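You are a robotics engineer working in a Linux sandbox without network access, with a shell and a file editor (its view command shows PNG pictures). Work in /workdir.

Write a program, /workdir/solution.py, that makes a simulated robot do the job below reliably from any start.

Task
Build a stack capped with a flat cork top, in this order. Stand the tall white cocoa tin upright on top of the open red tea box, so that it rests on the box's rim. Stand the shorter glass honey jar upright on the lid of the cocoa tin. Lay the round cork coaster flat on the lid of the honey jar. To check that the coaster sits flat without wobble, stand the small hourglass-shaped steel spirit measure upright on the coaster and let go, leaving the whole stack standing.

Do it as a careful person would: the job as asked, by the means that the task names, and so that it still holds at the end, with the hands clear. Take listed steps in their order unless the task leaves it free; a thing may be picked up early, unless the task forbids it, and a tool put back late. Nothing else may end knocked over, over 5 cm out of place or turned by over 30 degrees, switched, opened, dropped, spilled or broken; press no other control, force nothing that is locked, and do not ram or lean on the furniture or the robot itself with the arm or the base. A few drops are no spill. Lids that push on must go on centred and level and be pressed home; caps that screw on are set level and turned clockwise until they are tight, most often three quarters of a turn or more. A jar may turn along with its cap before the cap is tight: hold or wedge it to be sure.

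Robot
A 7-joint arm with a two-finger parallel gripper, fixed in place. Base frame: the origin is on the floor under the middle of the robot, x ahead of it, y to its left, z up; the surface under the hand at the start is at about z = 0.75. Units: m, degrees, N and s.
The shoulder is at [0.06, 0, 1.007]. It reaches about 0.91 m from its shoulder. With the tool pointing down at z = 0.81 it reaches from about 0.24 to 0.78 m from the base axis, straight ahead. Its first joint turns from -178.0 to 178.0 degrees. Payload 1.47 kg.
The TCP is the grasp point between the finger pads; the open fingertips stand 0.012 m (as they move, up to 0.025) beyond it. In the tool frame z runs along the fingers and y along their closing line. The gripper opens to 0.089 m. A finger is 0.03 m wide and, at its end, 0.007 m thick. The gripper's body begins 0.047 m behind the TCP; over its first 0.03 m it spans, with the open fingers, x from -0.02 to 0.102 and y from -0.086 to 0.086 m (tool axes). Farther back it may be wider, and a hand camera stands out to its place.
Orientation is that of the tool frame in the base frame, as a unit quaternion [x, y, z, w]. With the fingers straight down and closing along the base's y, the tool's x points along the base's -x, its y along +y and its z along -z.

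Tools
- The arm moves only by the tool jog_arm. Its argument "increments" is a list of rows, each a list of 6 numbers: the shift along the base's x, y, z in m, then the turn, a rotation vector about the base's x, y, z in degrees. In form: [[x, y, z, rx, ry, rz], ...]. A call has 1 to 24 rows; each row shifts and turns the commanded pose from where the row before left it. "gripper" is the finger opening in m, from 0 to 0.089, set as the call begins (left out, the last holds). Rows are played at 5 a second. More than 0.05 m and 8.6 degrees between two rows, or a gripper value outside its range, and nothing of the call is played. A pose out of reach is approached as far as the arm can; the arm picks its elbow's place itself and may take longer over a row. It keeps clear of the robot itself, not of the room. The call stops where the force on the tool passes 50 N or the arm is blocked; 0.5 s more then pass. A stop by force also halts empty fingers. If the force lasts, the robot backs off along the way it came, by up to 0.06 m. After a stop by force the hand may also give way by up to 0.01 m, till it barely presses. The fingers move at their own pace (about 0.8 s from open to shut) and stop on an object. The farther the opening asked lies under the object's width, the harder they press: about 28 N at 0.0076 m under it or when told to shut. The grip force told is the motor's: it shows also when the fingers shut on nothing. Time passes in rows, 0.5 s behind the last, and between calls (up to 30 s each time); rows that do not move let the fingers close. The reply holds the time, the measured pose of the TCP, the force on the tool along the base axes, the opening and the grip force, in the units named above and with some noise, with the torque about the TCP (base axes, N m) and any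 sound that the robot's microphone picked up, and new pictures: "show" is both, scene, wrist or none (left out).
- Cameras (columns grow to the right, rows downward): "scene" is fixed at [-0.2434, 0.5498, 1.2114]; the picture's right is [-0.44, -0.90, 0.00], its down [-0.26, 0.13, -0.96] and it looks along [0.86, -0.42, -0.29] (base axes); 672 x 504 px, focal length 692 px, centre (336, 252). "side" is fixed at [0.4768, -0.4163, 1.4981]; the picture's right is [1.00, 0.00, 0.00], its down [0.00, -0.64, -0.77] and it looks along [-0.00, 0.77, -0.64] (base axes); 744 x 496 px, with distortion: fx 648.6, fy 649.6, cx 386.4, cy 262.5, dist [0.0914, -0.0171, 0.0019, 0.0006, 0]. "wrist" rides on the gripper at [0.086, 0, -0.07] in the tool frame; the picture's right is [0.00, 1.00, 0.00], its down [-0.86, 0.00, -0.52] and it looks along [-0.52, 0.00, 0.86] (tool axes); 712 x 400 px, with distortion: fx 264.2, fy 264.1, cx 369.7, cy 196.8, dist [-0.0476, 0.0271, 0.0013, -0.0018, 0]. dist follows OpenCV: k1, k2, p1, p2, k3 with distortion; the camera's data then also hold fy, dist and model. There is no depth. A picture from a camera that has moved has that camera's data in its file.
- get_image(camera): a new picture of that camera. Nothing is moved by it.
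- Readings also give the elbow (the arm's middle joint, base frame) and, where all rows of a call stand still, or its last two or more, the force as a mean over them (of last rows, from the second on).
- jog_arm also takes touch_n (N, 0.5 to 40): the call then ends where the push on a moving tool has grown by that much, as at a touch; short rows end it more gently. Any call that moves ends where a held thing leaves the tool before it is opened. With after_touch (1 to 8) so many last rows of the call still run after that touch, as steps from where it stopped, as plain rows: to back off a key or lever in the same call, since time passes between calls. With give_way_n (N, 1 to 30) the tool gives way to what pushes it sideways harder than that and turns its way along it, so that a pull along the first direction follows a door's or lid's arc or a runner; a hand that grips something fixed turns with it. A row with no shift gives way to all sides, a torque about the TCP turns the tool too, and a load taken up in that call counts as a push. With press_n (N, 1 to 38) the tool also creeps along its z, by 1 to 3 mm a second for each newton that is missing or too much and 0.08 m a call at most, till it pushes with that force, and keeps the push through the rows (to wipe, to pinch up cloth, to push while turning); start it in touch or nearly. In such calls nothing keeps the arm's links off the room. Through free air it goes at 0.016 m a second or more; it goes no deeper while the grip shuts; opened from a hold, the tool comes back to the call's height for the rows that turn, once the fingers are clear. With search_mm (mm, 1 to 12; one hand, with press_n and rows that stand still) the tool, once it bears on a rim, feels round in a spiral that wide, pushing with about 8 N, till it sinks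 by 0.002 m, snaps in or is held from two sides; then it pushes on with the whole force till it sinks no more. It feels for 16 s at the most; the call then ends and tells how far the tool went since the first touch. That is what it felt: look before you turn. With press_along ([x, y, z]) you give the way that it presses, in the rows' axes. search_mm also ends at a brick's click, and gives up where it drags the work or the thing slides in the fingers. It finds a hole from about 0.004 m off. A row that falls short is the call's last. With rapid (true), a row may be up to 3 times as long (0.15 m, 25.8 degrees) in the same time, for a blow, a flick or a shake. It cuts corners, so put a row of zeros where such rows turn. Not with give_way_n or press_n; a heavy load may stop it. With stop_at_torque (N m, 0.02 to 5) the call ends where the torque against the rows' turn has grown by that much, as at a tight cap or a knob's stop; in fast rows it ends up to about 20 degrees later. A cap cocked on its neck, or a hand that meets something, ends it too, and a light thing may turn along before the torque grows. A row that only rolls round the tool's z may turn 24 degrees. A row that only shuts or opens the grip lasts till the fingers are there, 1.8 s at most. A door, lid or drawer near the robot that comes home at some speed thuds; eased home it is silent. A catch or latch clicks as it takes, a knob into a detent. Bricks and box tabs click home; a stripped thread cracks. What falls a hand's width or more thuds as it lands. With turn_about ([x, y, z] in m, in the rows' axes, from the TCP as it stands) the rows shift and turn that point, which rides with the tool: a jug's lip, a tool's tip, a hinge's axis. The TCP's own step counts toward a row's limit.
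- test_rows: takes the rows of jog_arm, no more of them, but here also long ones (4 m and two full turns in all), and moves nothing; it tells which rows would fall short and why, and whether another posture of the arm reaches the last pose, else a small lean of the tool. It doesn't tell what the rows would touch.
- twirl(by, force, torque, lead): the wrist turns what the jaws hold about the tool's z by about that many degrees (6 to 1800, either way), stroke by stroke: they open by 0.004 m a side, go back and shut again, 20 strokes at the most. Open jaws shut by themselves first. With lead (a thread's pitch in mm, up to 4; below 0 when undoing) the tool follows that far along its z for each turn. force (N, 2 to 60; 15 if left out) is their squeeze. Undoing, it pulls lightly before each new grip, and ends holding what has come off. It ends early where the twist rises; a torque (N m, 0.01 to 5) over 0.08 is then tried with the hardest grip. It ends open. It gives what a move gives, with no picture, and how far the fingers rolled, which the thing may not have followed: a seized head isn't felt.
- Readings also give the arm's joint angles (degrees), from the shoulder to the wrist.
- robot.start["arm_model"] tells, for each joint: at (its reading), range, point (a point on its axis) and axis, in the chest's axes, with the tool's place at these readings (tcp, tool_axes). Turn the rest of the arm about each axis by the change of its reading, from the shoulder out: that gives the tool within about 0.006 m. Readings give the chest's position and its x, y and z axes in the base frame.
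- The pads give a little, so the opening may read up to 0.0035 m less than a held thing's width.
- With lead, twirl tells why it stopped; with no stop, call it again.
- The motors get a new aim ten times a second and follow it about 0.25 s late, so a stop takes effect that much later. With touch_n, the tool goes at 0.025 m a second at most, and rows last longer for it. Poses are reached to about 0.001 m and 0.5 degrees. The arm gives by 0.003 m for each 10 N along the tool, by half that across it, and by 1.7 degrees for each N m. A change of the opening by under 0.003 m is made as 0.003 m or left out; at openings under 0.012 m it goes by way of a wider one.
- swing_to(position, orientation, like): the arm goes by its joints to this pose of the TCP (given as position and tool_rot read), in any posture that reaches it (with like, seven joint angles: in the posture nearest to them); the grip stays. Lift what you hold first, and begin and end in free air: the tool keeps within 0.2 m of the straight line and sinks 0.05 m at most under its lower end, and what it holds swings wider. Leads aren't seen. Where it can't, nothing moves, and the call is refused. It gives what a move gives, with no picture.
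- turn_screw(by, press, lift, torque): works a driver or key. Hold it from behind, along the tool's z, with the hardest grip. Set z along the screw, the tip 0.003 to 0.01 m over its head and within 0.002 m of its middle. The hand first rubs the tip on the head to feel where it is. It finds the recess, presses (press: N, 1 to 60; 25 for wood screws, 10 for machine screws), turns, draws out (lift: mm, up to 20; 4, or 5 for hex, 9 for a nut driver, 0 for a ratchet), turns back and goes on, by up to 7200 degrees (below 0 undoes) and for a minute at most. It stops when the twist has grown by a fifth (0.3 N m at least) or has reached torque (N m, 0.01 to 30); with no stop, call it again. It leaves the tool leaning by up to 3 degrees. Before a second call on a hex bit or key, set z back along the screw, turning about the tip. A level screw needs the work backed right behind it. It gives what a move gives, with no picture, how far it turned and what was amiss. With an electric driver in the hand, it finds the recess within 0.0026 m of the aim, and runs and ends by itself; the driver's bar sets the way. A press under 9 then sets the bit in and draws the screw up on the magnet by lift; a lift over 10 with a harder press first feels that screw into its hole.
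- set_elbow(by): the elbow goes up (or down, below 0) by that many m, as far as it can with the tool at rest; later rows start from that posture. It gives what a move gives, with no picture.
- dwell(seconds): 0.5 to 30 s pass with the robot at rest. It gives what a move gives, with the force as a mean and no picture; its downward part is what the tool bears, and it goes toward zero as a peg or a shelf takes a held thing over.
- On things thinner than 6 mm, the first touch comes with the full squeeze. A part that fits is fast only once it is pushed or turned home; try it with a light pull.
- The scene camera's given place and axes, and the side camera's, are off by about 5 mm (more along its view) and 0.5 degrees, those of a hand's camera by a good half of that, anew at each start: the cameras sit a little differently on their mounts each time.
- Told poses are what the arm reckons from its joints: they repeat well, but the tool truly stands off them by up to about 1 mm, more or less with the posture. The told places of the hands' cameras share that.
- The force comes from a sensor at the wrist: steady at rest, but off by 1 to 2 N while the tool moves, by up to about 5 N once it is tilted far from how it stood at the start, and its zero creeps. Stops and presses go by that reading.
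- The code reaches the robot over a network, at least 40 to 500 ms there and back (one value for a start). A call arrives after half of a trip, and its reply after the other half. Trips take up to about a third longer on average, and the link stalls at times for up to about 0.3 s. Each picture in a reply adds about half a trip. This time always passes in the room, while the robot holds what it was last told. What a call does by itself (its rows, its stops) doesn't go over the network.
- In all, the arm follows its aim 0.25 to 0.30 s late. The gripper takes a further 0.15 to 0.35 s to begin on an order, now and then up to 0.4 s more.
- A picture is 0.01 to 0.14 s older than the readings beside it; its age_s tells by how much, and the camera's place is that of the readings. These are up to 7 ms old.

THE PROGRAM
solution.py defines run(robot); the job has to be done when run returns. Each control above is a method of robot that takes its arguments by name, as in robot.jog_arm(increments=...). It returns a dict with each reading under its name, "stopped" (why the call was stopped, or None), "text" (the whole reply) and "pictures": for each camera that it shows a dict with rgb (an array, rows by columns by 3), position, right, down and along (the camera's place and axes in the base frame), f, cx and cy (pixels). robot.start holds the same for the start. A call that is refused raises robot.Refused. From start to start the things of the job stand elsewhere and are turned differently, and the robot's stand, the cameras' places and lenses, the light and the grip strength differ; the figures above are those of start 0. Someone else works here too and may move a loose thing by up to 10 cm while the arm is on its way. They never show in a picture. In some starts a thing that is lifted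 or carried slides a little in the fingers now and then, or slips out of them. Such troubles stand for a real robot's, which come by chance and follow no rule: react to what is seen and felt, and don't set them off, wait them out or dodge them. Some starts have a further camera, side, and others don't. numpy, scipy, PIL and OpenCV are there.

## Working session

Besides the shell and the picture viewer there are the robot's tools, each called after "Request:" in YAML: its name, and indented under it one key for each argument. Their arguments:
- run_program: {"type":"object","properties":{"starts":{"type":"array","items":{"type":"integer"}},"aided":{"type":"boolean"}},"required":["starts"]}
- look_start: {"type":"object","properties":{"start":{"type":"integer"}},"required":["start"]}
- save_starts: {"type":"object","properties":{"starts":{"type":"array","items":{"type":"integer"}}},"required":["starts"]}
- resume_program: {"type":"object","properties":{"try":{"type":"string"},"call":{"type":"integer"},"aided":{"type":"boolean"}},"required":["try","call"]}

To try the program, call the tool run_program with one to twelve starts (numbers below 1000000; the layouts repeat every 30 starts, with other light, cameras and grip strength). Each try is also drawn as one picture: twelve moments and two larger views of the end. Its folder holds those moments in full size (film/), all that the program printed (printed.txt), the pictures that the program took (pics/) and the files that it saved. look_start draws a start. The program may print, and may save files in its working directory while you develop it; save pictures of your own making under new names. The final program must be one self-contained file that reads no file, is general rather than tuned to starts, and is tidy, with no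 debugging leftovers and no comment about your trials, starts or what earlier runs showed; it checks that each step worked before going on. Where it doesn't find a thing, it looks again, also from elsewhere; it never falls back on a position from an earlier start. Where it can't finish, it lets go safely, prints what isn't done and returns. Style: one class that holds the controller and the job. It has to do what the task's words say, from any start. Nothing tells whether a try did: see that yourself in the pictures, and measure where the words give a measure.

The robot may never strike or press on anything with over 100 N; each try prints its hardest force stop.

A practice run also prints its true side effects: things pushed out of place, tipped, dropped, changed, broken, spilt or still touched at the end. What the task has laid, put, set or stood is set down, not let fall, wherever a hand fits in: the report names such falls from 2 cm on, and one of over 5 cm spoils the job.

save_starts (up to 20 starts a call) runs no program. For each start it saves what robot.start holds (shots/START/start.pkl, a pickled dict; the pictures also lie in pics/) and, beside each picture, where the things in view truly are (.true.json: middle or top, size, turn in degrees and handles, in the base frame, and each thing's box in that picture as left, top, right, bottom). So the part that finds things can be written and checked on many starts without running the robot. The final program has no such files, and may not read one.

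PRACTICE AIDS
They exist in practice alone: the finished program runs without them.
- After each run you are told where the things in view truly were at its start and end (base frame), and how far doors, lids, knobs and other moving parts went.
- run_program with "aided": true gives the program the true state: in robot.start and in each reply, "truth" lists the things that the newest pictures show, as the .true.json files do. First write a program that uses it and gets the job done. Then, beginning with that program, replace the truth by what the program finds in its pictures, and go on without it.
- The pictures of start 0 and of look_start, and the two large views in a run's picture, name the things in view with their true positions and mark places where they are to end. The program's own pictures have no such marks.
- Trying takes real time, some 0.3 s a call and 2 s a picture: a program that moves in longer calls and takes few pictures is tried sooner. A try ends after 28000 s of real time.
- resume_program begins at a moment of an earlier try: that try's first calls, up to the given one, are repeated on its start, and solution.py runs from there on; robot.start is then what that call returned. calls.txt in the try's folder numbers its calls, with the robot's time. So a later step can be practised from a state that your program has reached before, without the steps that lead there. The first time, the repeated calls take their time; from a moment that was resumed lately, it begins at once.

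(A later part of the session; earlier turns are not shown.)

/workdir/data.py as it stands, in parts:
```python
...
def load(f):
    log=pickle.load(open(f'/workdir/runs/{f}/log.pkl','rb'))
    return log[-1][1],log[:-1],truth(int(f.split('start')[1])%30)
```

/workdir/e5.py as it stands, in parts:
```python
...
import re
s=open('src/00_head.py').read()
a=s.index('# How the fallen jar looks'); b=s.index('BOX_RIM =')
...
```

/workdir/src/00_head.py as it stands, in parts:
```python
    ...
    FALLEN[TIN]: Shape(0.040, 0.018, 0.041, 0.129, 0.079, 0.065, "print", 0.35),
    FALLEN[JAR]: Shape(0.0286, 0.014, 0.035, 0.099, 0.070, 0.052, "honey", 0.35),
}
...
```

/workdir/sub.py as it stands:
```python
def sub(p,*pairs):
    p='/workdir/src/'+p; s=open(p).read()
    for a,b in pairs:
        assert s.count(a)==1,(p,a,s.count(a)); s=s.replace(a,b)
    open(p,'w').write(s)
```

```bash
cd /workdir && cat src/70_job.py; cat rs.py drop.py; ls runs | tail -20
```

```text
    # ------------------------------------------------------------------ the job

    def approach(self, thing):
        """Bring the open fingers round a thing; gives the name that it was found under."""
        for _ in range(6):
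            name = next((name for name in (thing, FALLEN.get(thing)) if name in self.places), None) or self.find(thing)
            # A lying thing is judged from above only: on its way in, the camera sees it end on.
            if name in LYING and self.look_down_on(self.places[name]) and not self.keeps_place(name, 0.005):
                continue
            rotation, above = self.plan_pick(name)
            self.set_grip(self.open_width(name))
            if self.travel(above) and self.close_in(name, rotation):
                return name
        raise RuntimeError(f"the hand did not get to the {thing}")

    def close_in(self, name, rotation):
        """Go down to a thing, looking at it twice on the way; False if it is no longer where it was."""
        for _ in range(2):
            if name not in LYING and not self.keeps_place(name, 0.015):
                return False
            self.probe(self.approach_point(name, rotation) - self.standoff(name) * rotation[:, 2], rotation, 0.01)
        self.probe(self.approach_point(name, rotation), rotation, 0.005)
        return True

    def keeps_place(self, name, tolerance):
        """Look whether a thing is still where it was; its place is brought up to date, or forgotten."""
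        moved = self.locate(name)
        print("MOVED" * bool(moved is None or moved > tolerance), name, moved)  # DEBUG
        if moved is None:
            del self.places[name]
        return moved is not None and moved < tolerance

    def pick(self, thing):
        """Grip a thing and lift it, upright, to its carrying height."""
        name = self.approach(thing)
        self.set_grip(SHAPES[name].width if name == MEASURE else 0.0)
        top, axes = self.raise_edge() if name == COASTER else self.frame(name, self.places[name])
        if abs(self.reading["opening"] - SHAPES[name].width + 0.001) > 0.004:
            raise RuntimeError(f"the fingers did not close on the {name}")

        position, rotation = self.pose
        straight = name in (COASTER, MEASURE) or self.rate_lifts(name, self.joints[None])[0] < SWING_COST
        lifted = self.lifted_pose(name, position, rotation) if straight else (position + SHORT_LIFT * UP, rotation)
        self.held = SimpleNamespace(name=thing, opening=self.reading["opening"], axes=rotation.T @ axes,
                                    top=rotation.T @ (top - position) * [1, name == COASTER, 1],
                                    source={name: self.places.pop(name)}, origin=self.pose, lifted=lifted,
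                                    swung_from=None)
        if name == COASTER:
            self.level_off()
        self.move(*lifted, stride=0.025)
        if name == MEASURE:
            self.check_hanging()
        elif not straight:
            self.swing_over_stack()

    def level_off(self):
        """Bring the coaster level as soon as the hand has room for it, so that its weight can't draw it out."""
        position, (top, level) = self.pose[0], self.held.lifted
        stops = position + np.outer(np.linspace(0.025, top[2] - position[2], 15), UP)
        roomy = self.trace(np.tile(self.joints, (len(stops), 1)), stops, level, self.held.opening, [COASTER])[1] < 3
        if roomy.any():
            self.move(stops[roomy.argmax()], level, stride=0.025)

    def swing_over_stack(self):
        """Go by the joints to where the held thing is upright above the stack."""
        rotations = self.turned(self.held.axes.T, np.outer(np.radians(np.arange(0, 360, 20)), UP))
        self.held.swung_from = self.joints
        if not self.reach(self.hold_point(rotations) + 0.06 * UP, rotations):
            raise RuntimeError(f"the {self.held.name} cannot be brought over the stack")

    def raise_edge(self):
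        """Raise the pinched edge of the coaster till it lies along the fingers; gives its top and axes."""
        rotation = self.pose[1]
        place, fingers, level = self.places[COASTER], rotation[:, 2], self.levelled(rotation)
        axes = rotation @ level.T
        pivot = place[:3] - SHAPES[COASTER].height * UP + PEDESTAL * level[:, 2]
        top = pivot + axes @ (place[:3] - pivot)
        self.move(top - SHAPES[COASTER].depth * axes[:, 2] - PINCH_REACH * fingers, stride=0.008)
        return top, axes

    def check_hanging(self):
        """See that the measure hangs on the fingers, and how."""
        top, axis, score = self.find_hanging(self.look())
        print("HANG", top, axis.round(2), round(score, 2))  # DEBUG
        if score < 0.55:
            raise RuntimeError(f"the {MEASURE} is not seen in the fingers")
        self.held.top, self.held.axes = top, np.c_[np.cross([0, 1, 0], axis), [0, 1, 0], axis]

    def hold_point(self, rotation):
        """Where the TCP is when the foot of the held thing stands on the middle of the stack."""
        foot = self.held.top - SHAPES[self.held.name].height * self.held.axes[:, 2]
        return self.places[self.stacked[-1]][:3] - rotation @ foot

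    def carry(self, name):
        """Carry the held thing over the stack, wherever that is seen to be."""
        height, base = self.pose[0][2], self.stacked[-1]
        for _ in range(3):
            cost, rotations = self.rate_carries(name, self.joints[None])
            if not np.isfinite(cost[0]):
                raise RuntimeError(f"the {name} cannot be brought over the {base}")
            self.move(np.r_[self.hold_point(rotations[0])[:2], height], rotations[0])
            if name not in self.held.source:  # held by its side, it hides the stack, which has just been inspected
                return
            moved = self.locate(base, slack=0.006)
            if moved is None:
                raise RuntimeError(f"the {base} is not where it was")
            if moved < 0.015:
                self.move(np.r_[self.hold_point(rotations[0])[:2], height], rotations[0])
                return
        raise RuntimeError(f"the {base} does not keep its place")

    def put(self, name):
        """Lower the held thing onto the stack and let go."""
        if name == MEASURE:
            self.check_hanging()
            position, rotation = self.pose
            lean = np.cross(rotation @ self.held.axes[:, 2], UP)
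            if np.linalg.norm(lean) > 0.18:
                self.move(position, self.turned(rotation, 0.8 * lean))
                self.check_hanging()
        rotation = self.pose[1]
        goal = self.hold_point(rotation)
        self.move(goal + 0.035 * UP, rotation)
        self.lower(goal)
        self.places[name] = self.destination(name)
        self.let_go()

    def lower(self, goal):
        """Lower the held thing till it stands. A touch above the goal counts once it repeats."""
        touched = np.inf
        for _ in range(5):
            if not self.feel(goal - 0.008 * UP, 0.0016):
                if self.held.name == MEASURE:  # it rises off the fingers as it lands, so nothing is felt
                    return
                raise RuntimeError(f"the {self.held.name} found nothing to stand on")
            height = self.pose[0][2]
            print("TOUCH", round(height - goal[2], 4), self.reading["wrist_force"])  # DEBUG
            if height < goal[2] + 0.003 or height > touched - 0.001:
                return
            touched = height
        raise RuntimeError(f"the {self.held.name} does not come to rest")

    def let_go(self):
        """Open the fingers and draw them back till the camera has the thing in view."""
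        name, self.held = self.held.name, None
        self.set_grip(0.018 if name == COASTER else OPEN)
        position, rotation = self.pose
        self.move(position - (self.standoff(name) + 0.015) * rotation[:, 2], stride=0.02)
        if rotation[2, 2] > -0.6:
            self.move(self.pose[0] + (0.07 if name == MEASURE else 0.12) * UP)

    def stack(self, name):
        """Put a thing on the stack and see that it stands there, well centred."""
        self.pick(name)
        self.carry(name)
        self.put(name)
        offset = self.locate(name, 0.05)
        if offset is None:
            del self.places[name]
            raise RuntimeError(f"the {name} did not stay on the stack")
        if offset > (0.02 if name == COASTER else 0.014):
            raise RuntimeError(f"the {name} stands off centre")
        self.stacked.append(name)

    def put_back(self):
        """Set the held thing down where it came from."""
        held = self.held
        if held.swung_from is not None and not self.travel(held.swung_from):
            raise RuntimeError(f"the {held.name} cannot be brought back")
        held.swung_from, (position, rotation) = None, held.origin
        if np.linalg.norm(self.pose[0][:2] - position[:2]) > 0.01:
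            self.move(np.r_[self.pose[0][:2], max(self.pose[0][2], held.lifted[0][2])])
            self.move(*held.lifted)
        self.move(np.r_[position[:2], min(self.pose[0][2], position[2] + 0.07)], rotation, stride=0.025)
        self.feel(position - (0 if held.name == MEASURE else 0.01) * UP, 0.003)
        self.places.update(held.source)
        self.let_go()

    def inspect_stack(self):
        """Look at the top of the stack; what is no longer there has to be found and stacked again."""
        self.set_grip(OPEN)
        while self.look_down_on(self.places[self.stacked[-1]]) and self.locate(self.stacked[-1]) is None:
            if len(self.stacked) == 1:
                del self.places[BOX]
                return
            del self.places[self.stacked.pop()]

    def recover(self):
        """Empty the hand and get it into free air."""
        if self.held:
            self.put_back()
        elif self.clearance(self.joints[None], self.reading["opening"])[0] < 0.01:
            position, rotation = self.pose
            self.set_grip(OPEN if abs(rotation[2, 1]) < 0.5 else PINCH_OPENING)
            self.move(position - 0.08 * rotation[:, 2])

    def give_up(self):
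        """Leave nothing in the hand: a thing that can't be put back is set down straight below."""
        try:
            self.recover()
        except self.setbacks:
            if self.held and self.feel(np.r_[self.pose[0][:2], TABLE], 0.004):
                self.let_go()

    def build(self):
        """Do the job; after a setback, take stock and go on from there."""
        for attempt in range(10):
            try:
                if attempt:
                    self.recover()
                if not self.places:
                    self.survey()
                elif attempt and BOX in self.places:
                    self.inspect_stack()
                if BOX not in self.places:
                    self.find(BOX)
                for name in STACK[len(self.stacked):]:
                    self.stack(name)
                print("The stack stands.")
                return
            except self.setbacks as setback:
                print(f"Setback: {setback}.")
        print("Not done: stacking the " + ", the ".join(STACK[len(self.stacked):]) + ".")
        with suppress(*self.setbacks):
            self.give_up()


def run(robot):
    StackBuilder(robot).build()
import json,sys
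def rs(t,c,code=None): json.dump({'try':t,'call':c,'code':code},open('/workdir/resume.json','w'))
if __name__=='__main__': rs(sys.argv[1],int(sys.argv[2]),open(sys.argv[3]).read() if len(sys.argv)>3 else None)
def hook(b):
    mv=b.move; done=[]; what=open('/workdir/drop.on').read().strip() or JAR
    def move(p,R=None,*x,**o):
        if b.held and b.held.name==what and not done:
            done.append(1); rng=np.random.default_rng(int(abs(p[0])*1e5)); a=rng.uniform(0,6.28)
            p0,R0=b.pose; mv(p0+.09*UP,b.turned(R0,np.radians(rng.uniform(12,20))*np.array([np.cos(a),np.sin(a),0])))
            b.robot.jog_arm(increments=[[0]*6]*3,gripper=OPEN); b.set_grip(0.0)
        mv(p,R,*x,**o)
    b.move=move
hook(b)
030_start45
030_start52
030_start55
030_start57
031_start52
032_start52
033_start52
034_start62
034_start63
034_start64
034_start65
034_start66
034_start67
034_start68
034_start69
034_start70
034_start71
034_start72
034_start73
035_start73
```

```bash
cd /workdir && grep -v "^SPOT\|^PEAKS\|^TRAVEL" runs/034_start70/dbg.txt | sed -n 25,60p | cut -c1-220; python3 -c "
import pickle
st,old,_=pickle.load(open('runs/034_start70/log.pkl','rb'))
for i in range(30,38): print(i+1,old[i][0],old[i][3]['held'] and old[i][3]['held'].name,list(old[i][3]['places']))
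"
```

```text
FINGERS [np.float64(0.04499999999999994), np.float64(0.044599999999999945)] [ 0.00043673 -0.00148312 -0.00311741 -0.00286992 -0.00088319 -0.00607921]
SURVEY 11 tea box [0.5005 0.2282 0.828  1.4358] [0.81 0.91 0.98]
NOTE tea box [0.5005 0.2282 0.828  1.4358] t 40.7
SURVEY 11 cocoa tin [0.597  0.0135 0.879  0.    ] [0.95 0.95 0.98]
NOTE cocoa tin [0.597  0.0135 0.879  0.    ] t 40.7
SURVEY 11 honey jar [0.6629 0.4251 0.849  0.    ] [1. 1. 1.]
NOTE honey jar [0.6629 0.4251 0.849  0.    ] t 40.7
SURVEY 11 coaster [ 0.5177  0.4756  0.8168 -0.    ] [1. 1. 1.]
NOTE coaster [ 0.5177  0.4756  0.8168 -0.    ] t 40.7
SURVEY 11 spirit measure [0.3172 0.4365 0.838  0.    ] [1. 1. 1.]
NOTE spirit measure [0.3172 0.4365 0.838  0.    ] t 40.7
PLAN cocoa tin cost 0.11 0.10 0 0 0 [  6.  20.  -5. 110.   2.  50.  -0.]
  #25 jog_a 4 {'gripper': 0.089} t 42.4 [0.1695, 0.6108, 1.1504] [74  3  6 98 -1 44  0] F [-0.8, 0.0, 1.2] T [-0.1, -0.08, -0.07] o 0.0888  
  #26 swing 0 {} t 44.8 [0.5073, 0.3807, 1.0568] [40  7  0 99  1 56  0] F [-0.3, 0.0, 0.0] T [-0.01, -0.03, -0.01] o 0.0888  
  #27 swing 0 {} t 46.7 [0.5968, 0.0116, 0.9828] [ 7 12 -6 99  2 68  0] F [-0.1, -0.3, -0.3] T [0.03, 0.01, 0.0] o 0.0888  
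  #28 jog_a 1 {'show': 'wrist'} t 47.9 [0.597, 0.0138, 0.9828] [ 7 12 -6 99  1 69  1] F [0.2, -0.4, 0.4] T [0.06, 0.04, 0.01] o 0.0888  
NOTE cocoa tin [ 0.5974  0.0127  0.879  -0.    ] t 47.9
 cocoa tin 0.0008874445705834118
  #29 jog_a 9 {'touch_n': 4} t 51.8 [0.5974, 0.0123, 0.9331] [  7  15  -6 104   2  61   0] F [0.3, -0.4, 0.1] T [0.05, 0.05, 0.0] o 0.0888  
  #30 jog_a 1 {'show': 'wrist'} t 53.0 [0.5974, 0.0123, 0.9333] [  7  15  -6 104   2  61   0] F [0.3, -0.3, 0.2] T [0.04, 0.05, 0.0] o 0.0888  
NOTE cocoa tin [ 0.5975  0.0123  0.8789 -0.    ] t 53.0
 cocoa tin 0.00036945865928040097
  #31 jog_a 2 {'touch_n': 4} t 55.0 [0.5974, 0.0123, 0.9333] [  7  15  -6 104   2  61   0] F [0.3, -0.4, 0.1] T [0.05, 0.04, 0.0] o 0.0888  
  #32 jog_a 24 {'touch_n': 4} t 60.8 [0.5975, 0.0124, 0.8573] [  6  20  -6 110   3  50  -1] F [0.6, -0.6, 0.2] T [0.1, 0.1, 0.01] o 0.0888  
  #33 jog_a 4 {'gripper': 0.0} t 63.1 [0.5976, 0.0125, 0.8578] [  6  20  -6 110   3  50  -1] F [0.5, -0.4, 0.2] T [0.05, 0.09, 0.02] o 0.0848  
  #34 jog_a 9 {} t 66.2 [0.5973, 0.0121, 0.9762] [  6  13  -6 100   2  68   0] F [0.6, -0.3, -2.4] T [0.05, 0.09, 0.01] o 0.0848  
  #35 jog_a 12 {} t 69.0 [0.541, 0.138, 0.9749] [ 15   6   1 109   0  65  16] F [0.3, -0.6, 0.2] T [0.09, 0.06, 0.0] o 0.0272 stopped in row 7: the held thing left the tool; the commanded pose is now the measured one ['h
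  #36 dwell 0 {} t 71.0 [0.5415, 0.1382, 0.9752] [ 15   6   1 109   0  65  16] F [0.7, -0.6, 0.1] T [0.08, 0.12, 0.0] o 0.0  
Setback: the cocoa tin slipped out of the fingers.
  #37 jog_a 4 {'gripper': 0.089} t 73.8 [0.5415, 0.1381, 0.9752] [ 15   6   1 109   0  65  16] F [0.7, -0.4, 0.0] T [0.06, 0.11, 0.0] o 0.0888  
  #38 swing 0 {} t 76.4 [0.5023, 0.2298, 1.0285] [ 21 -10   6 125   3  46  -5] F [-0.2, 0.2, -0.3] T [-0.02, -0.04, -0.02] o 0.0888  
  #39 jog_a 1 {'show': 'wrist'} t 77.5 [0.5023, 0.2298, 1.0285] [ 21 -10   6 125   3  46  -5] F [-0.2, 0.3, -0.3] T [-0.03, -0.04, -0.02] o 0.0888  
NOTE tea box [0.5001 0.2276 0.828  1.4385] t 77.5
  #40 jog_a 4 {'gripper': 0.089} t 79.4 [0.5023, 0.2298, 1.0285] [ 21 -10   6 125   3  46  -5] F [-0.2, 0.3, -0.3] T [-0.04, -0.04, -0.02] o 0.0888  
  #41 swing 0 {} t 81.6 [0.4687, 0.2116, 1.1497] [ 20 -23   6 119   3  58  -2] F [-0.2, 0.3, -0.4] T [-0.03, -0.04, -0.02] o 0.0888  
  #42 jog_a 1 {'show': 'wrist'} t 82.7 [0.4687, 0.2116, 1.1496] [ 20 -23   6 119   3  58  -2] F [-0.3, 0.3, -0.4] T [-0.03, -0.07, -0.02] o 0.0888  
31 jog_arm None ['tea box', 'cocoa tin', 'honey jar', 'coaster', 'spirit measure']
32 jog_arm None ['tea box', 'cocoa tin', 'honey jar', 'coaster', 'spirit measure']
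33 jog_arm None ['tea box', 'cocoa tin', 'honey jar', 'coaster', 'spirit measure']
34 jog_arm cocoa tin ['tea box', 'honey jar', 'coaster', 'spirit measure']
35 jog_arm cocoa tin ['tea box', 'honey jar', 'coaster', 'spirit measure']
36 dwell cocoa tin ['tea box', 'honey jar', 'coaster', 'spirit measure']
37 jog_arm None ['tea box', 'honey jar', 'coaster', 'spirit measure']
38 swing_to None ['tea box', 'honey jar', 'coaster', 'spirit measure']
```

```bash
cd /workdir && python3 - <<'E'
from sub import sub
sub('00_head.py',('0.052, "honey", 0.35)','0.052, "honey", 0.3)'))
E
python3 dev.py && python3 rs.py 034_start70 37 && cat resume.json
```

```text
{"try": "034_start70", "call": 37, "code": null}
```

Request:
resume_program:
  try: "034_start70"
  call: 37

```text
start 70: the program ran to its end; ended at 408 s after 163 calls; force stops 0; side effects: none; picture: runs/036_start70/film.png
truly, at the start (base frame, m): cocoa tin middle [0.595, 0.013, 0.813], turned -73.0 degrees; tea box middle [0.498, 0.226, 0.789], turned -98.0 degrees; honey jar middle [0.661, 0.424, 0.798], turned -164.0 degrees; lid middle [0.595, 0.013, 0.87], turned -73.0 degrees; coaster middle [0.516, 0.474, 0.815], turned -45.0 degrees; lid middle [0.661, 0.424, 0.842], turned -164.0 degrees; spirit measure middle [0.316, 0.435, 0.794], turned 154.0 degrees; dial middle [0.516, 0.474, 0.798], turned to 0.0 degrees (shut 0.0, open 355.0); kitchen timer middle [0.516, 0.474, 0.767], turned -45.0 degrees; mug middle [0.301, 0.647, 0.797], turned 155.0 degrees; opened yoghurt bottle middle [0.47, 0.682, 0.799], turned 125.0 degrees
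truly, at the end (base frame, m): cocoa tin middle [0.502, 0.223, 0.891], turned -29.0 degrees; tea box middle [0.498, 0.226, 0.789], turned -98.0 degrees; honey jar middle [0.508, 0.227, 1.005], turned -166.0 degrees; lid middle [0.502, 0.223, 0.948], turned -29.0 degrees; coaster middle [0.512, 0.225, 1.059], turned -46.0 degrees; lid middle [0.508, 0.227, 1.049], turned -166.0 degrees; spirit measure middle [0.511, 0.225, 1.106], turned 120.0 degrees; dial middle [0.516, 0.474, 0.798], turned to 0.0 degrees (shut 0.0, open 355.0)
truly, parts that move: dial turns from 0 (shut) to 355 (open) degrees: 0 at the start, 0 to 0 on the way, 0 at the end; window handle turns from 0 (shut) to 90 (open) degrees: 0 at the start, 0 to 0 on the way, 0 at the end; syrup pump slides from 0 (shut) to 13 (open) mm: -0 at the start, -0 to -0 on the way, -0 at the end
Setback: the cocoa tin slipped out of the fingers.
```

View /workdir/runs/036_start70/film.png

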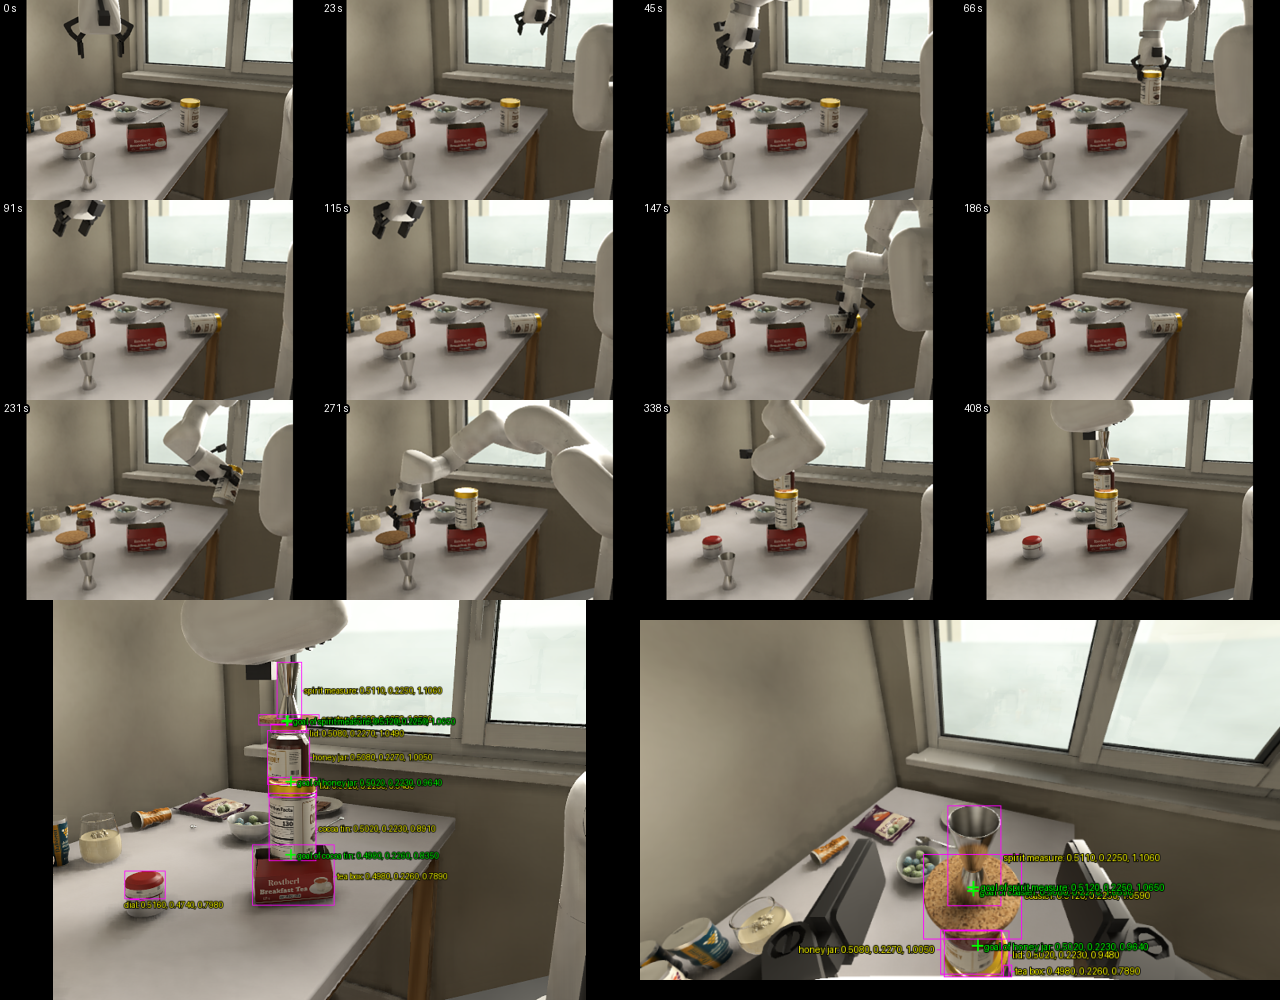

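```bash
cd /workdir && grep -v "^SPOT\|^PEAKS\|^TRAVEL" runs/036_start70/dbg.txt | cut -c1-200 | sed -n 20,110p; cat runs/036_start70/printed.txt
```

```text
  #57 jog_a 1 {'show': 'wrist'} t 109.0 [0.656, 0.1711, 1.1502] [19  2 -3 99  0 44  0] F [-0.4, 0.6, -1.3] T [-0.03, -0.14, -0.06] o 0.0888  
  #58 swing 0 {} t 111.6 [0.6617, -0.1478, 1.1502] [  2   3 -16  98   1  44   0] F [0.4, 0.9, -2.5] T [-0.15, -0.16, -0.07] o 0.0888  
  #59 jog_a 1 {'show': 'wrist'} t 113.3 [0.661, -0.1501, 1.15] [  2   2 -17  98   1  44  -1] F [0.1, 0.9, -2.6] T [-0.16, -0.2, -0.07] o 0.0888  
  #60 swing 0 {} t 115.3 [0.4894, 0.4478, 1.1457] [32  3 15 99 -2 44  2] F [-1.2, 0.9, 0.1] T [-0.1, -0.13, -0.11] o 0.0888  
  #61 swing 0 {} t 116.9 [-0.112, 0.5962, 1.1496] [61  4 46 98 -5 44  3] F [-1.3, -0.6, 2.3] T [-0.09, -0.19, -0.11] o 0.0888  
  #62 jog_a 1 {'show': 'wrist'} t 117.8 [-0.111, 0.5957, 1.1497] [61  4 46 98 -4 44  3] F [-1.2, -0.8, 2.3] T [-0.09, -0.2, -0.1] o 0.0888  
  #63 swing 0 {} t 120.4 [0.6012, 0.3954, 1.0727] [37 14  0 97 -7 35 12] F [-1.0, 0.3, -0.9] T [0.01, -0.21, -0.06] o 0.0888  
  #64 jog_a 1 {'show': 'wrist'} t 121.3 [0.6001, 0.3962, 1.0727] [37 14  0 97 -7 35 12] F [-0.9, 0.8, -0.7] T [-0.05, -0.16, -0.09] o 0.0888  
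  #65 swing 0 {} t 123.1 [0.2899, 0.5854, 1.072] [ 68   6   2 107 -11  33  17] F [-1.3, 0.1, 0.3] T [-0.04, -0.12, -0.09] o 0.0888  
  #66 jog_a 1 {'show': 'wrist'} t 124.0 [0.2912, 0.5849, 1.0731] [ 68   6   2 107 -11  33  17] F [-1.1, 0.2, 0.6] T [-0.07, -0.09, -0.08] o 0.0888  
FALLEN fallen cocoa tin [ 0.5594 -0.0238  0.832   4.6056] 0.57
  #67 swing 0 {} t 127.5 [0.5345, 0.3115, 1.0522] [ 48  -1 -12 114 -13  42  28] F [-0.5, 0.5, -1.0] T [-0.04, -0.13, -0.04] o 0.0888  
  #68 swing 0 {} t 130.1 [0.562, -0.0234, 1.0318] [  1  -8   0 121 -13  51  38] F [0.5, 0.4, -1.2] T [-0.08, 0.04, -0.01] o 0.0888  
  #69 jog_a 1 {'show': 'wrist'} t 131.8 [0.5613, -0.0244, 1.0319] [  1  -8   0 121 -13  51  38] F [0.7, 0.2, -1.4] T [-0.06, 0.05, -0.01] o 0.0888  
FALLEN fallen cocoa tin [ 0.5584 -0.0294  0.832   4.6056] 0.68
NOTE fallen cocoa tin [ 0.5584 -0.0294  0.832   4.6056] t 131.8
  #70 swing 0 {} t 133.0 [0.5606, -0.0294, 1.0319] [  0  -8   0 121 -13  51  37] F [0.3, 0.3, -1.7] T [-0.08, -0.03, -0.01] o 0.0888  
  #71 jog_a 1 {'show': 'wrist'} t 134.0 [0.5606, -0.0294, 1.0319] [  0  -8   0 121 -13  51  37] F [0.3, 0.4, -1.7] T [-0.09, -0.02, -0.02] o 0.0888  
FALLEN fallen cocoa tin [ 0.559  -0.0294  0.832   4.5906] 0.69
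NOTE fallen cocoa tin [ 0.559  -0.0294  0.832   4.5906] t 134.0
 fallen cocoa tin 0.0006000000000000449
PLAN fallen cocoa tin cost 6.69 0.69 0 10 0 [ -8.  20.   1. 121.  15.  40.  77.]
  #72 jog_a 4 {'gripper': 0.089} t 135.8 [0.5606, -0.0294, 1.0319] [  0  -8   0 121 -13  51  37] F [0.4, 0.4, -1.7] T [-0.09, -0.01, -0.01] o 0.0888  
  #73 swing 0 {} t 137.6 [0.5561, -0.0523, 0.9201] [ -5   9  -5 114  13  58  80] F [-0.1, -0.1, 0.5] T [0.01, -0.01, 0.01] o 0.0888  
  #74 jog_a 9 {'touch_n': 4} t 140.6 [0.5562, -0.0529, 0.8712] [ -5  12  -5 118  14  50  78] F [0.1, -0.2, 0.4] T [0.01, 0.02, 0.02] o 0.0888  
  #75 jog_a 2 {'touch_n': 4} t 141.8 [0.5566, -0.0518, 0.8705] [ -5  13  -5 118  14  51  78] F [0.0, -0.3, 0.7] T [0.03, 0.01, 0.01] o 0.0888  
  #76 jog_a 24 {'touch_n': 4} t 147.3 [0.5573, -0.04, 0.7979] [ -7  20  -1 121  15  40  78] F [-0.2, -0.1, 0.7] T [0.0, -0.02, 0.0] o 0.0888  
  #77 jog_a 4 {'gripper': 0.0} t 149.5 [0.5575, -0.0397, 0.797] [ -7  20  -1 121  16  40  78] F [-0.4, -0.2, 0.9] T [-0.07, 0.02, -0.01] o 0.0759  
  #78 jog_a 6 {} t 151.6 [0.5571, -0.0394, 0.8738] [ -6  12  -2 118  13  50  81] F [0.1, -0.4, 0.3] T [0.06, 0.01, 0.03] o 0.0 stopped in row 6: the held thing left the tool; the commanded pose is now
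  #79 dwell 0 {} t 153.3 [0.5572, -0.0392, 0.8738] [ -6  12  -2 118  13  50  81] F [-0.1, -0.5, 0.3] T [0.07, -0.02, 0.02] o 0.0  
Setback: the cocoa tin slipped out of the fingers.
  #80 jog_a 4 {'gripper': 0.089} t 156.1 [0.5572, -0.0392, 0.8738] [ -6  12  -2 118  13  50  81] F [0.0, -0.5, 0.4] T [0.07, 0.0, 0.02] o 0.0888  
  #81 swing 0 {} t 157.9 [0.4886, 0.2358, 0.9494] [ 19  -1  17 124 -24  51  80] F [0.6, 0.1, -1.5] T [-0.04, 0.02, -0.02] o 0.0888  
  #82 jog_a 1 {'show': 'wrist'} t 158.9 [0.4888, 0.2355, 0.9496] [ 19  -1  17 124 -24  51  80] F [0.7, 0.2, -1.5] T [-0.06, 0.04, -0.03] o 0.0888  
NOTE tea box [0.4996 0.2255 0.828  1.4381] t 158.9
  #83 jog_a 4 {'gripper': 0.089} t 160.6 [0.4888, 0.2355, 0.9495] [ 19  -1  17 124 -24  51  80] F [0.7, 0.1, -1.5] T [-0.05, 0.03, -0.02] o 0.0888  
  #84 swing 0 {} t 163.2 [0.4633, 0.2212, 1.1499] [ 15 -23  11 119   7  58  -5] F [0.0, 0.5, -0.6] T [-0.05, -0.03, -0.02] o 0.0888  
  #85 jog_a 1 {'show': 'wrist'} t 164.2 [0.4633, 0.2213, 1.1498] [ 15 -23  11 119   7  58  -5] F [0.0, 0.3, -0.5] T [-0.02, -0.02, -0.01] o 0.0888  
  #86 swing 0 {} t 166.1 [0.3486, 0.1587, 1.1499] [ 14 -46   8 131   9  72  -8] F [-0.3, 0.4, -0.7] T [-0.03, -0.06, -0.02] o 0.0888  
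  #87 jog_a 1 {'show': 'wrist'} t 167.0 [0.3489, 0.1589, 1.15] [ 14 -46   8 131   9  72  -8] F [-0.3, 0.5, -0.5] T [-0.05, -0.05, -0.03] o 0.0888  
  #88 swing 0 {} t 168.9 [0.2308, 0.283, 1.1501] [ 35 -47  14 131  15  74 -14] F [-0.2, 0.2, 0.8] T [-0.05, -0.01, 0.0] o 0.0888  
  #89 jog_a 1 {'show': 'wrist'} t 169.8 [0.2312, 0.2827, 1.1499] [ 35 -47  14 131  15  74 -14] F [-0.3, 0.1, 0.7] T [-0.04, -0.02, 0.0] o 0.0888  
  #90 swing 0 {} t 171.6 [0.2988, 0.3935, 1.149] [ 39 -24  15 118   9  59  -7] F [-0.5, 0.0, 0.1] T [-0.01, -0.05, -0.02] o 0.0888  
  #91 jog_a 1 {'show': 'wrist'} t 172.6 [0.2989, 0.3932, 1.1501] [ 39 -24  15 119   9  59  -7] F [-0.5, 0.1, 0.6] T [-0.02, -0.05, -0.02] o 0.0888  
  #92 swing 0 {} t 174.4 [0.3815, 0.5303, 1.1501] [38  3 22 98 -2 44  2] F [-0.7, 0.6, 0.7] T [-0.12, -0.07, -0.08] o 0.0888  
  #93 jog_a 1 {'show': 'wrist'} t 175.3 [0.3815, 0.5302, 1.15] [38  3 22 98 -2 44  2] F [-0.8, 0.5, 0.8] T [-0.12, -0.06, -0.08] o 0.0888  
  #94 swing 0 {} t 178.0 [0.0711, 0.4606, 1.15] [ 65 -24  18 118  11  59  -9] F [-0.8, -0.3, 1.7] T [-0.06, -0.1, -0.05] o 0.0888  
  #95 jog_a 1 {'show': 'wrist'} t 179.8 [0.0697, 0.4597, 1.1501] [ 65 -24  19 118  11  59  -8] F [-0.8, -0.3, 1.5] T [-0.06, -0.09, -0.04] o 0.0888  
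  #96 swing 0 {} t 182.2 [0.1468, 0.5372, 1.1304] [ 50  -9  28 109   8  52  -8] F [-1.3, 0.1, 1.1] T [-0.09, -0.16, -0.08] o 0.0888  
  #97 swing 0 {} t 184.2 [0.0746, 0.6198, 1.1496] [54  3 36 98 -3 44  2] F [-1.1, -0.6, 1.7] T [-0.06, -0.13, -0.09] o 0.0888  
  #98 jog_a 1 {'show': 'wrist'} t 185.9 [0.0732, 0.6202, 1.1499] [54  3 36 98 -3 44  2] F [-1.2, -0.4, 1.8] T [-0.1, -0.14, -0.09] o 0.0888  
  #99 swing 0 {} t 188.0 [0.6046, 0.2949, 1.1498] [21  2  7 98  0 44  0] F [-0.5, 0.4, -0.7] T [-0.04, -0.11, -0.07] o 0.0888  
  #100 jog_a 1 {'show': 'wrist'} t 188.9 [0.6031, 0.2981, 1.15] [22  2  7 98  0 44  0] F [-0.8, 0.4, -0.7] T [-0.01, -0.15, -0.05] o 0.0888  
  #101 swing 0 {} t 191.6 [0.5205, -0.0093, 1.15] [ -1 -23   0 119   0  58   0] F [0.1, 0.5, -1.6] T [-0.06, -0.09, -0.02] o 0.0888  
  #102 jog_a 1 {'show': 'wrist'} t 193.3 [0.5196, -0.0097, 1.1502] [ -1 -23   0 119   0  58   0] F [0.3, 0.6, -1.5] T [-0.07, -0.04, -0.03] o 0.0888  
  #103 swing 0 {} t 195.3 [0.6798, -0.0136, 1.1494] [-1  2  0 98  0 44  0] F [-0.2, 0.9, -2.0] T [-0.1, -0.2, -0.07] o 0.0888  
  #104 jog_a 1 {'show': 'wrist'} t 196.2 [0.6798, -0.0136, 1.1496] [-1  2  0 98  0 44  0] F [0.0, 0.9, -2.0] T [-0.11, -0.16, -0.07] o 0.0888  
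  #105 swing 0 {} t 198.7 [0.6058, 0.3887, 1.0725] [36 14  1 97 -6 35 10] F [-1.0, 0.7, -1.2] T [-0.03, -0.18, -0.09] o 0.0888  
  #106 jog_a 1 {'show': 'wrist'} t 199.7 [0.6062, 0.3879, 1.0727] [36 13  1 97 -6 35 10] F [-0.9, 0.9, -0.9] T [-0.07, -0.17, -0.1] o 0.0888  
  #107 swing 0 {} t 201.6 [0.2873, 0.5848, 1.0727] [ 66   5   4 107 -11  33  18] F [-1.0, 0.2, 0.7] T [-0.06, -0.07, -0.09] o 0.0888  
  #108 jog_a 1 {'show': 'wrist'} t 202.6 [0.2887, 0.5854, 1.0724] [ 66   6   4 107 -11  33  18] F [-0.7, 0.2, 0.7] T [-0.08, -0.04, -0.05] o 0.0888  
FALLEN fallen cocoa tin [ 0.5622 -0.0326  0.832   4.5906] 0.56
  #109 swing 0 {} t 205.1 [0.5402, 0.3054, 1.0523] [ 46  -1 -11 114 -12  42  26] F [-0.5, 0.3, -0.5] T [-0.03, -0.09, -0.04] o 0.0888  
  #110 swing 0 {} t 207.0 [0.5636, -0.0335, 1.0321] [ -2  -8   1 120 -12  50  36] F [0.6, 0.4, -1.5] T [-0.09, 0.03, -0.01] o 0.0888  
  #111 jog_a 1 {'show': 'wrist'} t 207.9 [0.5638, -0.033, 1.0322] [ -2  -8   1 120 -12  50  36] F [0.6, 0.6, -1.6] T [-0.12, 0.02, -0.02] o 0.0888  
FALLEN fallen cocoa tin [ 0.5616 -0.0332  0.832   4.5906] 0.68
NOTE fallen cocoa tin [ 0.5616 -0.0332  0.832   4.5906] t 207.9
  #112 swing 0 {} t 209.2 [0.5634, -0.0341, 1.0322] [ -2  -8   1 120 -12  50  36] F [0.6, 0.4, -1.5] T [-0.09, 0.03, -0.02] o 0.0888  
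  #113 jog_a 1 {'show': 'wrist'} t 210.1 [0.5635, -0.0337, 1.0321] [ -2  -8   1 120 -12  50  36] F [0.6, 0.4, -1.6] T [-0.1, 0.03, -0.02] o 0.0888  
FALLEN fallen cocoa tin [ 0.5616 -0.0332  0.832   4.5906] 0.69
NOTE fallen cocoa tin [ 0.5616 -0.0332  0.832   4.5906] t 210.1
 fallen cocoa tin 0.0
PLAN fallen cocoa tin cost 6.69 0.69 0 10 0 [ -9.  21.   1. 120.  15.  40.  77.]
  #114 jog_a 4 {'gripper': 0.089} t 212.0 [0.5635, -0.0337, 1.0321] [ -2  -8   1 120 -12  50  36] F [0.7, 0.5, -1.6] T [-0.11, 0.04, -0.03] o 0.0888  
  #115 swing 0 {} t 213.8 [0.5587, -0.0564, 0.9209] [ -7   9  -4 114  13  58  80] F [0.3, 0.0, 0.2] T [-0.01, 0.05, 0.02] o 0.0888  
  #116 jog_a 9 {'touch_n': 4} t 216.9 [0.5589, -0.0564, 0.8704] [ -7  13  -4 117  14  51  78] F [0.5, -0.1, 0.8] T [0.0, 0.08, 0.02] o 0.0888  
  #117 jog_a 2 {'touch_n': 4} t 218.0 [0.5589, -0.0565, 0.8705] [ -7  13  -4 118  14  50  78] F [0.4, 0.0, 0.8] T [-0.02, 0.07, 0.02] o 0.0888  
  #118 jog_a 24 {'touch_n': 4} t 223.5 [0.5603, -0.0432, 0.7977] [ -8  21   0 120  16  40  77] F [0.0, -0.1, 0.9] T [-0.01, 0.02, 0.01] o 0.0888  
  #119 jog_a 4 {'gripper': 0.0} t 225.4 [0.5605, -0.0428, 0.7979] [ -8  21   0 120  15  40  77] F [0.1, 0.3, 0.7] T [-0.1, -0.02, 0.02] o 0.0759  
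  #120 jog_a 6 {} t 227.3 [0.5596, -0.0432, 0.8785] [ -8  12  -1 117  13  52  80] F [-0.1, -0.3, -1.8] T [-0.01, 0.01, 0.02] o 0.0759  
  #121 swing 0 {} t 229.0 [0.4872, -0.0396, 0.8937] [  3   6   0 122 -19  66  94] F [1.1, -0.4, -2.5] T [0.05, 0.15, -0.04] o 0.0759  
  #122 swing 0 {} t 230.6 [0.478, -0.0744, 0.9731] [ 10   1   4 125 -50  81 109] F [1.6, -0.6, -6.1] T [-0.36, 0.15, -0.16] o 0.0759  
  #123 swing 0 {} t 233.0 [0.4947, 0.2291, 0.9624] [ 44  16  14 124 -80  90 140] F [0.4, 0.2, -7.8] T [-0.51, -0.58, -0.05] o 0.0759  
  #124 jog_a 2 {} t 235.0 [0.4941, 0.2307, 0.9622] [ 44  16  14 124 -80  90 140] F [0.4, 0.0, -8.3] T [-0.55, -0.63, -0.02] o 0.0759  
  #125 jog_a 3 {} t 236.3 [0.4944, 0.2299, 0.9367] [ 44  20  14 124 -81  90 143] F [0.2, 0.3, -8.5] T [-0.57, -0.65, -0.04] o 0.0759  
  #126 jog_a 14 {'touch_n': 3} t 239.8 [0.4943, 0.2297, 0.9147] [ 44  23  13 123 -82  90 146] F [0.0, 0.6, -8.6] T [-0.58, -0.66, -0.04] o 0.0759  
  #127 jog_a 13 {'touch_n': 3} t 241.6 [0.4946, 0.2297, 0.91] [ 44  24  13 123 -82  90 146] F [0.2, 0.6, -8.0] T [-0.52, -0.6, -0.07] o 0.0759 stopped in row 6: the force on the tool changed by as muc
TOUCH 0.0078 [0.2, 0.6, -8.0]
  #128 jog_a 10 {'touch_n': 3} t 242.9 [0.4949, 0.2298, 0.9095] [ 44  24  13 123 -82  90 147] F [0.1, 0.4, -7.7] T [-0.5, -0.58, -0.03] o 0.0759 stopped in row 3: the force on the tool changed by as m
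TOUCH 0.0073 [0.1, 0.4, -7.7]
  #129 jog_a 4 {'gripper': 0.089} t 244.7 [0.4948, 0.2297, 0.9093] [ 44  24  13 123 -82  90 147] F [0.2, 0.3, -5.3] T [-0.5, -0.59, -0.03] o 0.0888  
Setback: the cocoa tin slipped out of the fingers.
```

```bash
cd /workdir && grep -v "^PEAKS\|^TRAVEL" runs/036_start70/dbg.txt | cut -c1-200 | sed -n '/#129/,/#150/p'
```

```text
  #129 jog_a 4 {'gripper': 0.089} t 244.7 [0.4948, 0.2297, 0.9093] [ 44  24  13 123 -82  90 147] F [0.2, 0.3, -5.3] T [-0.5, -0.59, -0.03] o 0.0888  
  #130 jog_a 8 {} t 247.0 [0.4268, 0.2876, 0.9243] [ 52  25  18 118 -74  99 146] F [0.3, 0.4, -6.1] T [-0.58, -0.67, -0.07] o 0.0888  
  #131 jog_a 7 {} t 249.1 [0.4267, 0.2877, 1.045] [ 51  11  19 117 -72 102 131] F [0.4, 0.3, -5.7] T [-0.53, -0.62, -0.05] o 0.0888  
  #132 jog_a 1 {'show': 'wrist'} t 250.0 [0.4267, 0.2877, 1.0446] [ 51  11  19 117 -72 102 132] F [0.3, 0.3, -5.7] T [-0.54, -0.63, -0.05] o 0.0888  
SPOT cocoa tin [ 3.1 -2.1 -0.   0. ] 64 0.64 
SPOT cocoa tin [    3.     -2.1    -0.  -1438.1] 64 0.62 searched
NOTE cocoa tin [0.5027 0.2234 0.957  1.4381] t 250.0
PLAN honey jar cost 1.85 0.61 0 18 0 [ 24.  53.  17.  72. -23.  41.  18.]
  #133 jog_a 4 {'gripper': 0.089} t 252.6 [0.4267, 0.2877, 1.0446] [ 51  11  19 117 -72 102 132] F [0.2, 0.2, -5.8] T [-0.54, -0.63, -0.04] o 0.0888  
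  #134 swing 0 {} t 254.9 [0.4617, 0.3959, 0.9811] [ 38  18  23  98 -44  74  71] F [0.7, 0.4, -3.0] T [-0.17, -0.12, -0.06] o 0.0888  
  #135 swing 0 {} t 257.0 [0.6428, 0.4133, 0.9343] [ 22  40  20  74 -18  51  15] F [-0.2, 0.4, -0.2] T [-0.05, -0.03, -0.01] o 0.0888  
  #136 jog_a 1 {'show': 'wrist'} t 257.9 [0.6427, 0.4132, 0.9343] [ 22  39  20  74 -19  51  15] F [0.1, 0.4, -0.3] T [-0.05, 0.02, 0.0] o 0.0888  
SPOT honey jar [-0.1 -1.2 -0.  -0. ] 64 0.95 
NOTE honey jar [ 0.6628  0.4239  0.849  -0.    ] t 257.9
 honey jar 0.0012066560598974546
  #137 jog_a 9 {'touch_n': 4} t 261.1 [0.6428, 0.4126, 0.8845] [ 22  42  19  79 -20  44  17] F [0.2, 0.5, -0.2] T [-0.05, 0.03, -0.01] o 0.0888  
  #138 jog_a 1 {'show': 'wrist'} t 262.0 [0.6428, 0.4127, 0.8848] [ 22  42  19  79 -20  44  17] F [0.0, 0.5, -0.2] T [-0.06, 0.01, -0.01] o 0.0888  
SPOT honey jar [-0.2 -0.1 -0.  -0. ] 64 0.92 
NOTE honey jar [ 0.6626  0.4238  0.8489 -0.    ] t 262.0
 honey jar 0.00022134180342674894
  #139 jog_a 2 {'touch_n': 4} t 263.4 [0.6428, 0.4127, 0.8847] [ 22  42  19  79 -20  44  17] F [0.0, 0.5, -0.2] T [-0.06, 0.01, -0.01] o 0.0888  
  #140 jog_a 24 {'touch_n': 4} t 268.9 [0.6624, 0.4231, 0.8125] [ 24  52  17  73 -21  40  16] F [-0.2, 0.6, -0.2] T [-0.07, -0.03, -0.02] o 0.0888  
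  #141 jog_a 4 {'gripper': 0.0} t 271.0 [0.6623, 0.4236, 0.8126] [ 24  52  17  73 -21  40  16] F [-0.5, 0.9, 0.1] T [-0.07, -0.05, 0.0] o 0.0672  
  #142 jog_a 16 {} t 275.2 [0.6629, 0.4234, 1.06] [ 29  49  18  36 -17  78  10] F [-0.2, 0.2, -5.0] T [-0.02, -0.04, -0.01] o 0.0672  
  #143 jog_a 12 {} t 278.4 [0.5012, 0.2235, 1.0593] [  7 -11  18 119   6  54  -8] F [-0.5, 0.5, -5.2] T [-0.07, -0.06, -0.03] o 0.0672  
  #144 jog_a 1 {'show': 'wrist'} t 279.3 [0.5015, 0.2239, 1.0594] [  7 -11  18 119   6  54  -8] F [-0.5, 0.7, -5.0] T [-0.09, -0.06, -0.03] o 0.0672  
SPOT cocoa tin [-0.6  0.8  0.  -0. ] 18 0.78 
  #145 jog_a 7 {} t 281.8 [0.5019, 0.1041, 1.1203] [  3 -18   6 116   9  66 -24] F [0.2, 0.3, -5.2] T [-0.04, 0.04, 0.0] o 0.0672  
  #146 jog_a 1 {'show': 'wrist'} t 282.8 [0.5018, 0.1045, 1.1198] [  3 -18   6 116   9  66 -24] F [0.2, 0.3, -5.3] T [-0.04, 0.04, -0.01] o 0.0672  
SPOT cocoa tin [ 1.1  0.2 -0.  -0. ] 64 1.0 
NOTE cocoa tin [0.5027 0.2234 0.957  1.4381] t 282.8
  #147 jog_a 7 {} t 285.0 [0.5018, 0.224, 1.0601] [  8 -11  17 119   6  54  -8] F [0.0, 0.2, -5.4] T [-0.01, -0.02, -0.01] o 0.0672  
  #148 jog_a 2 {} t 286.2 [0.5018, 0.2239, 1.0544] [  8 -11  17 120   6  53  -8] F [-0.2, 0.1, -4.9] T [-0.01, -0.01, -0.01] o 0.0672  
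  #149 jog_a 14 {'touch_n': 3} t 289.8 [0.5016, 0.2236, 1.0323] [  8 -11  17 123   6  49  -8] F [0.1, 0.4, -5.3] T [-0.05, 0.01, -0.01] o 0.0672  
  #150 jog_a 13 {'touch_n': 3} t 291.7 [0.5023, 0.2242, 1.0257] [  8 -10  18 124   6  48  -8] F [0.2, 0.4, -4.9] T [-0.04, 0.02, 0.0] o 0.0672 stopped in row 6: the force on the tool changed by as muc
```

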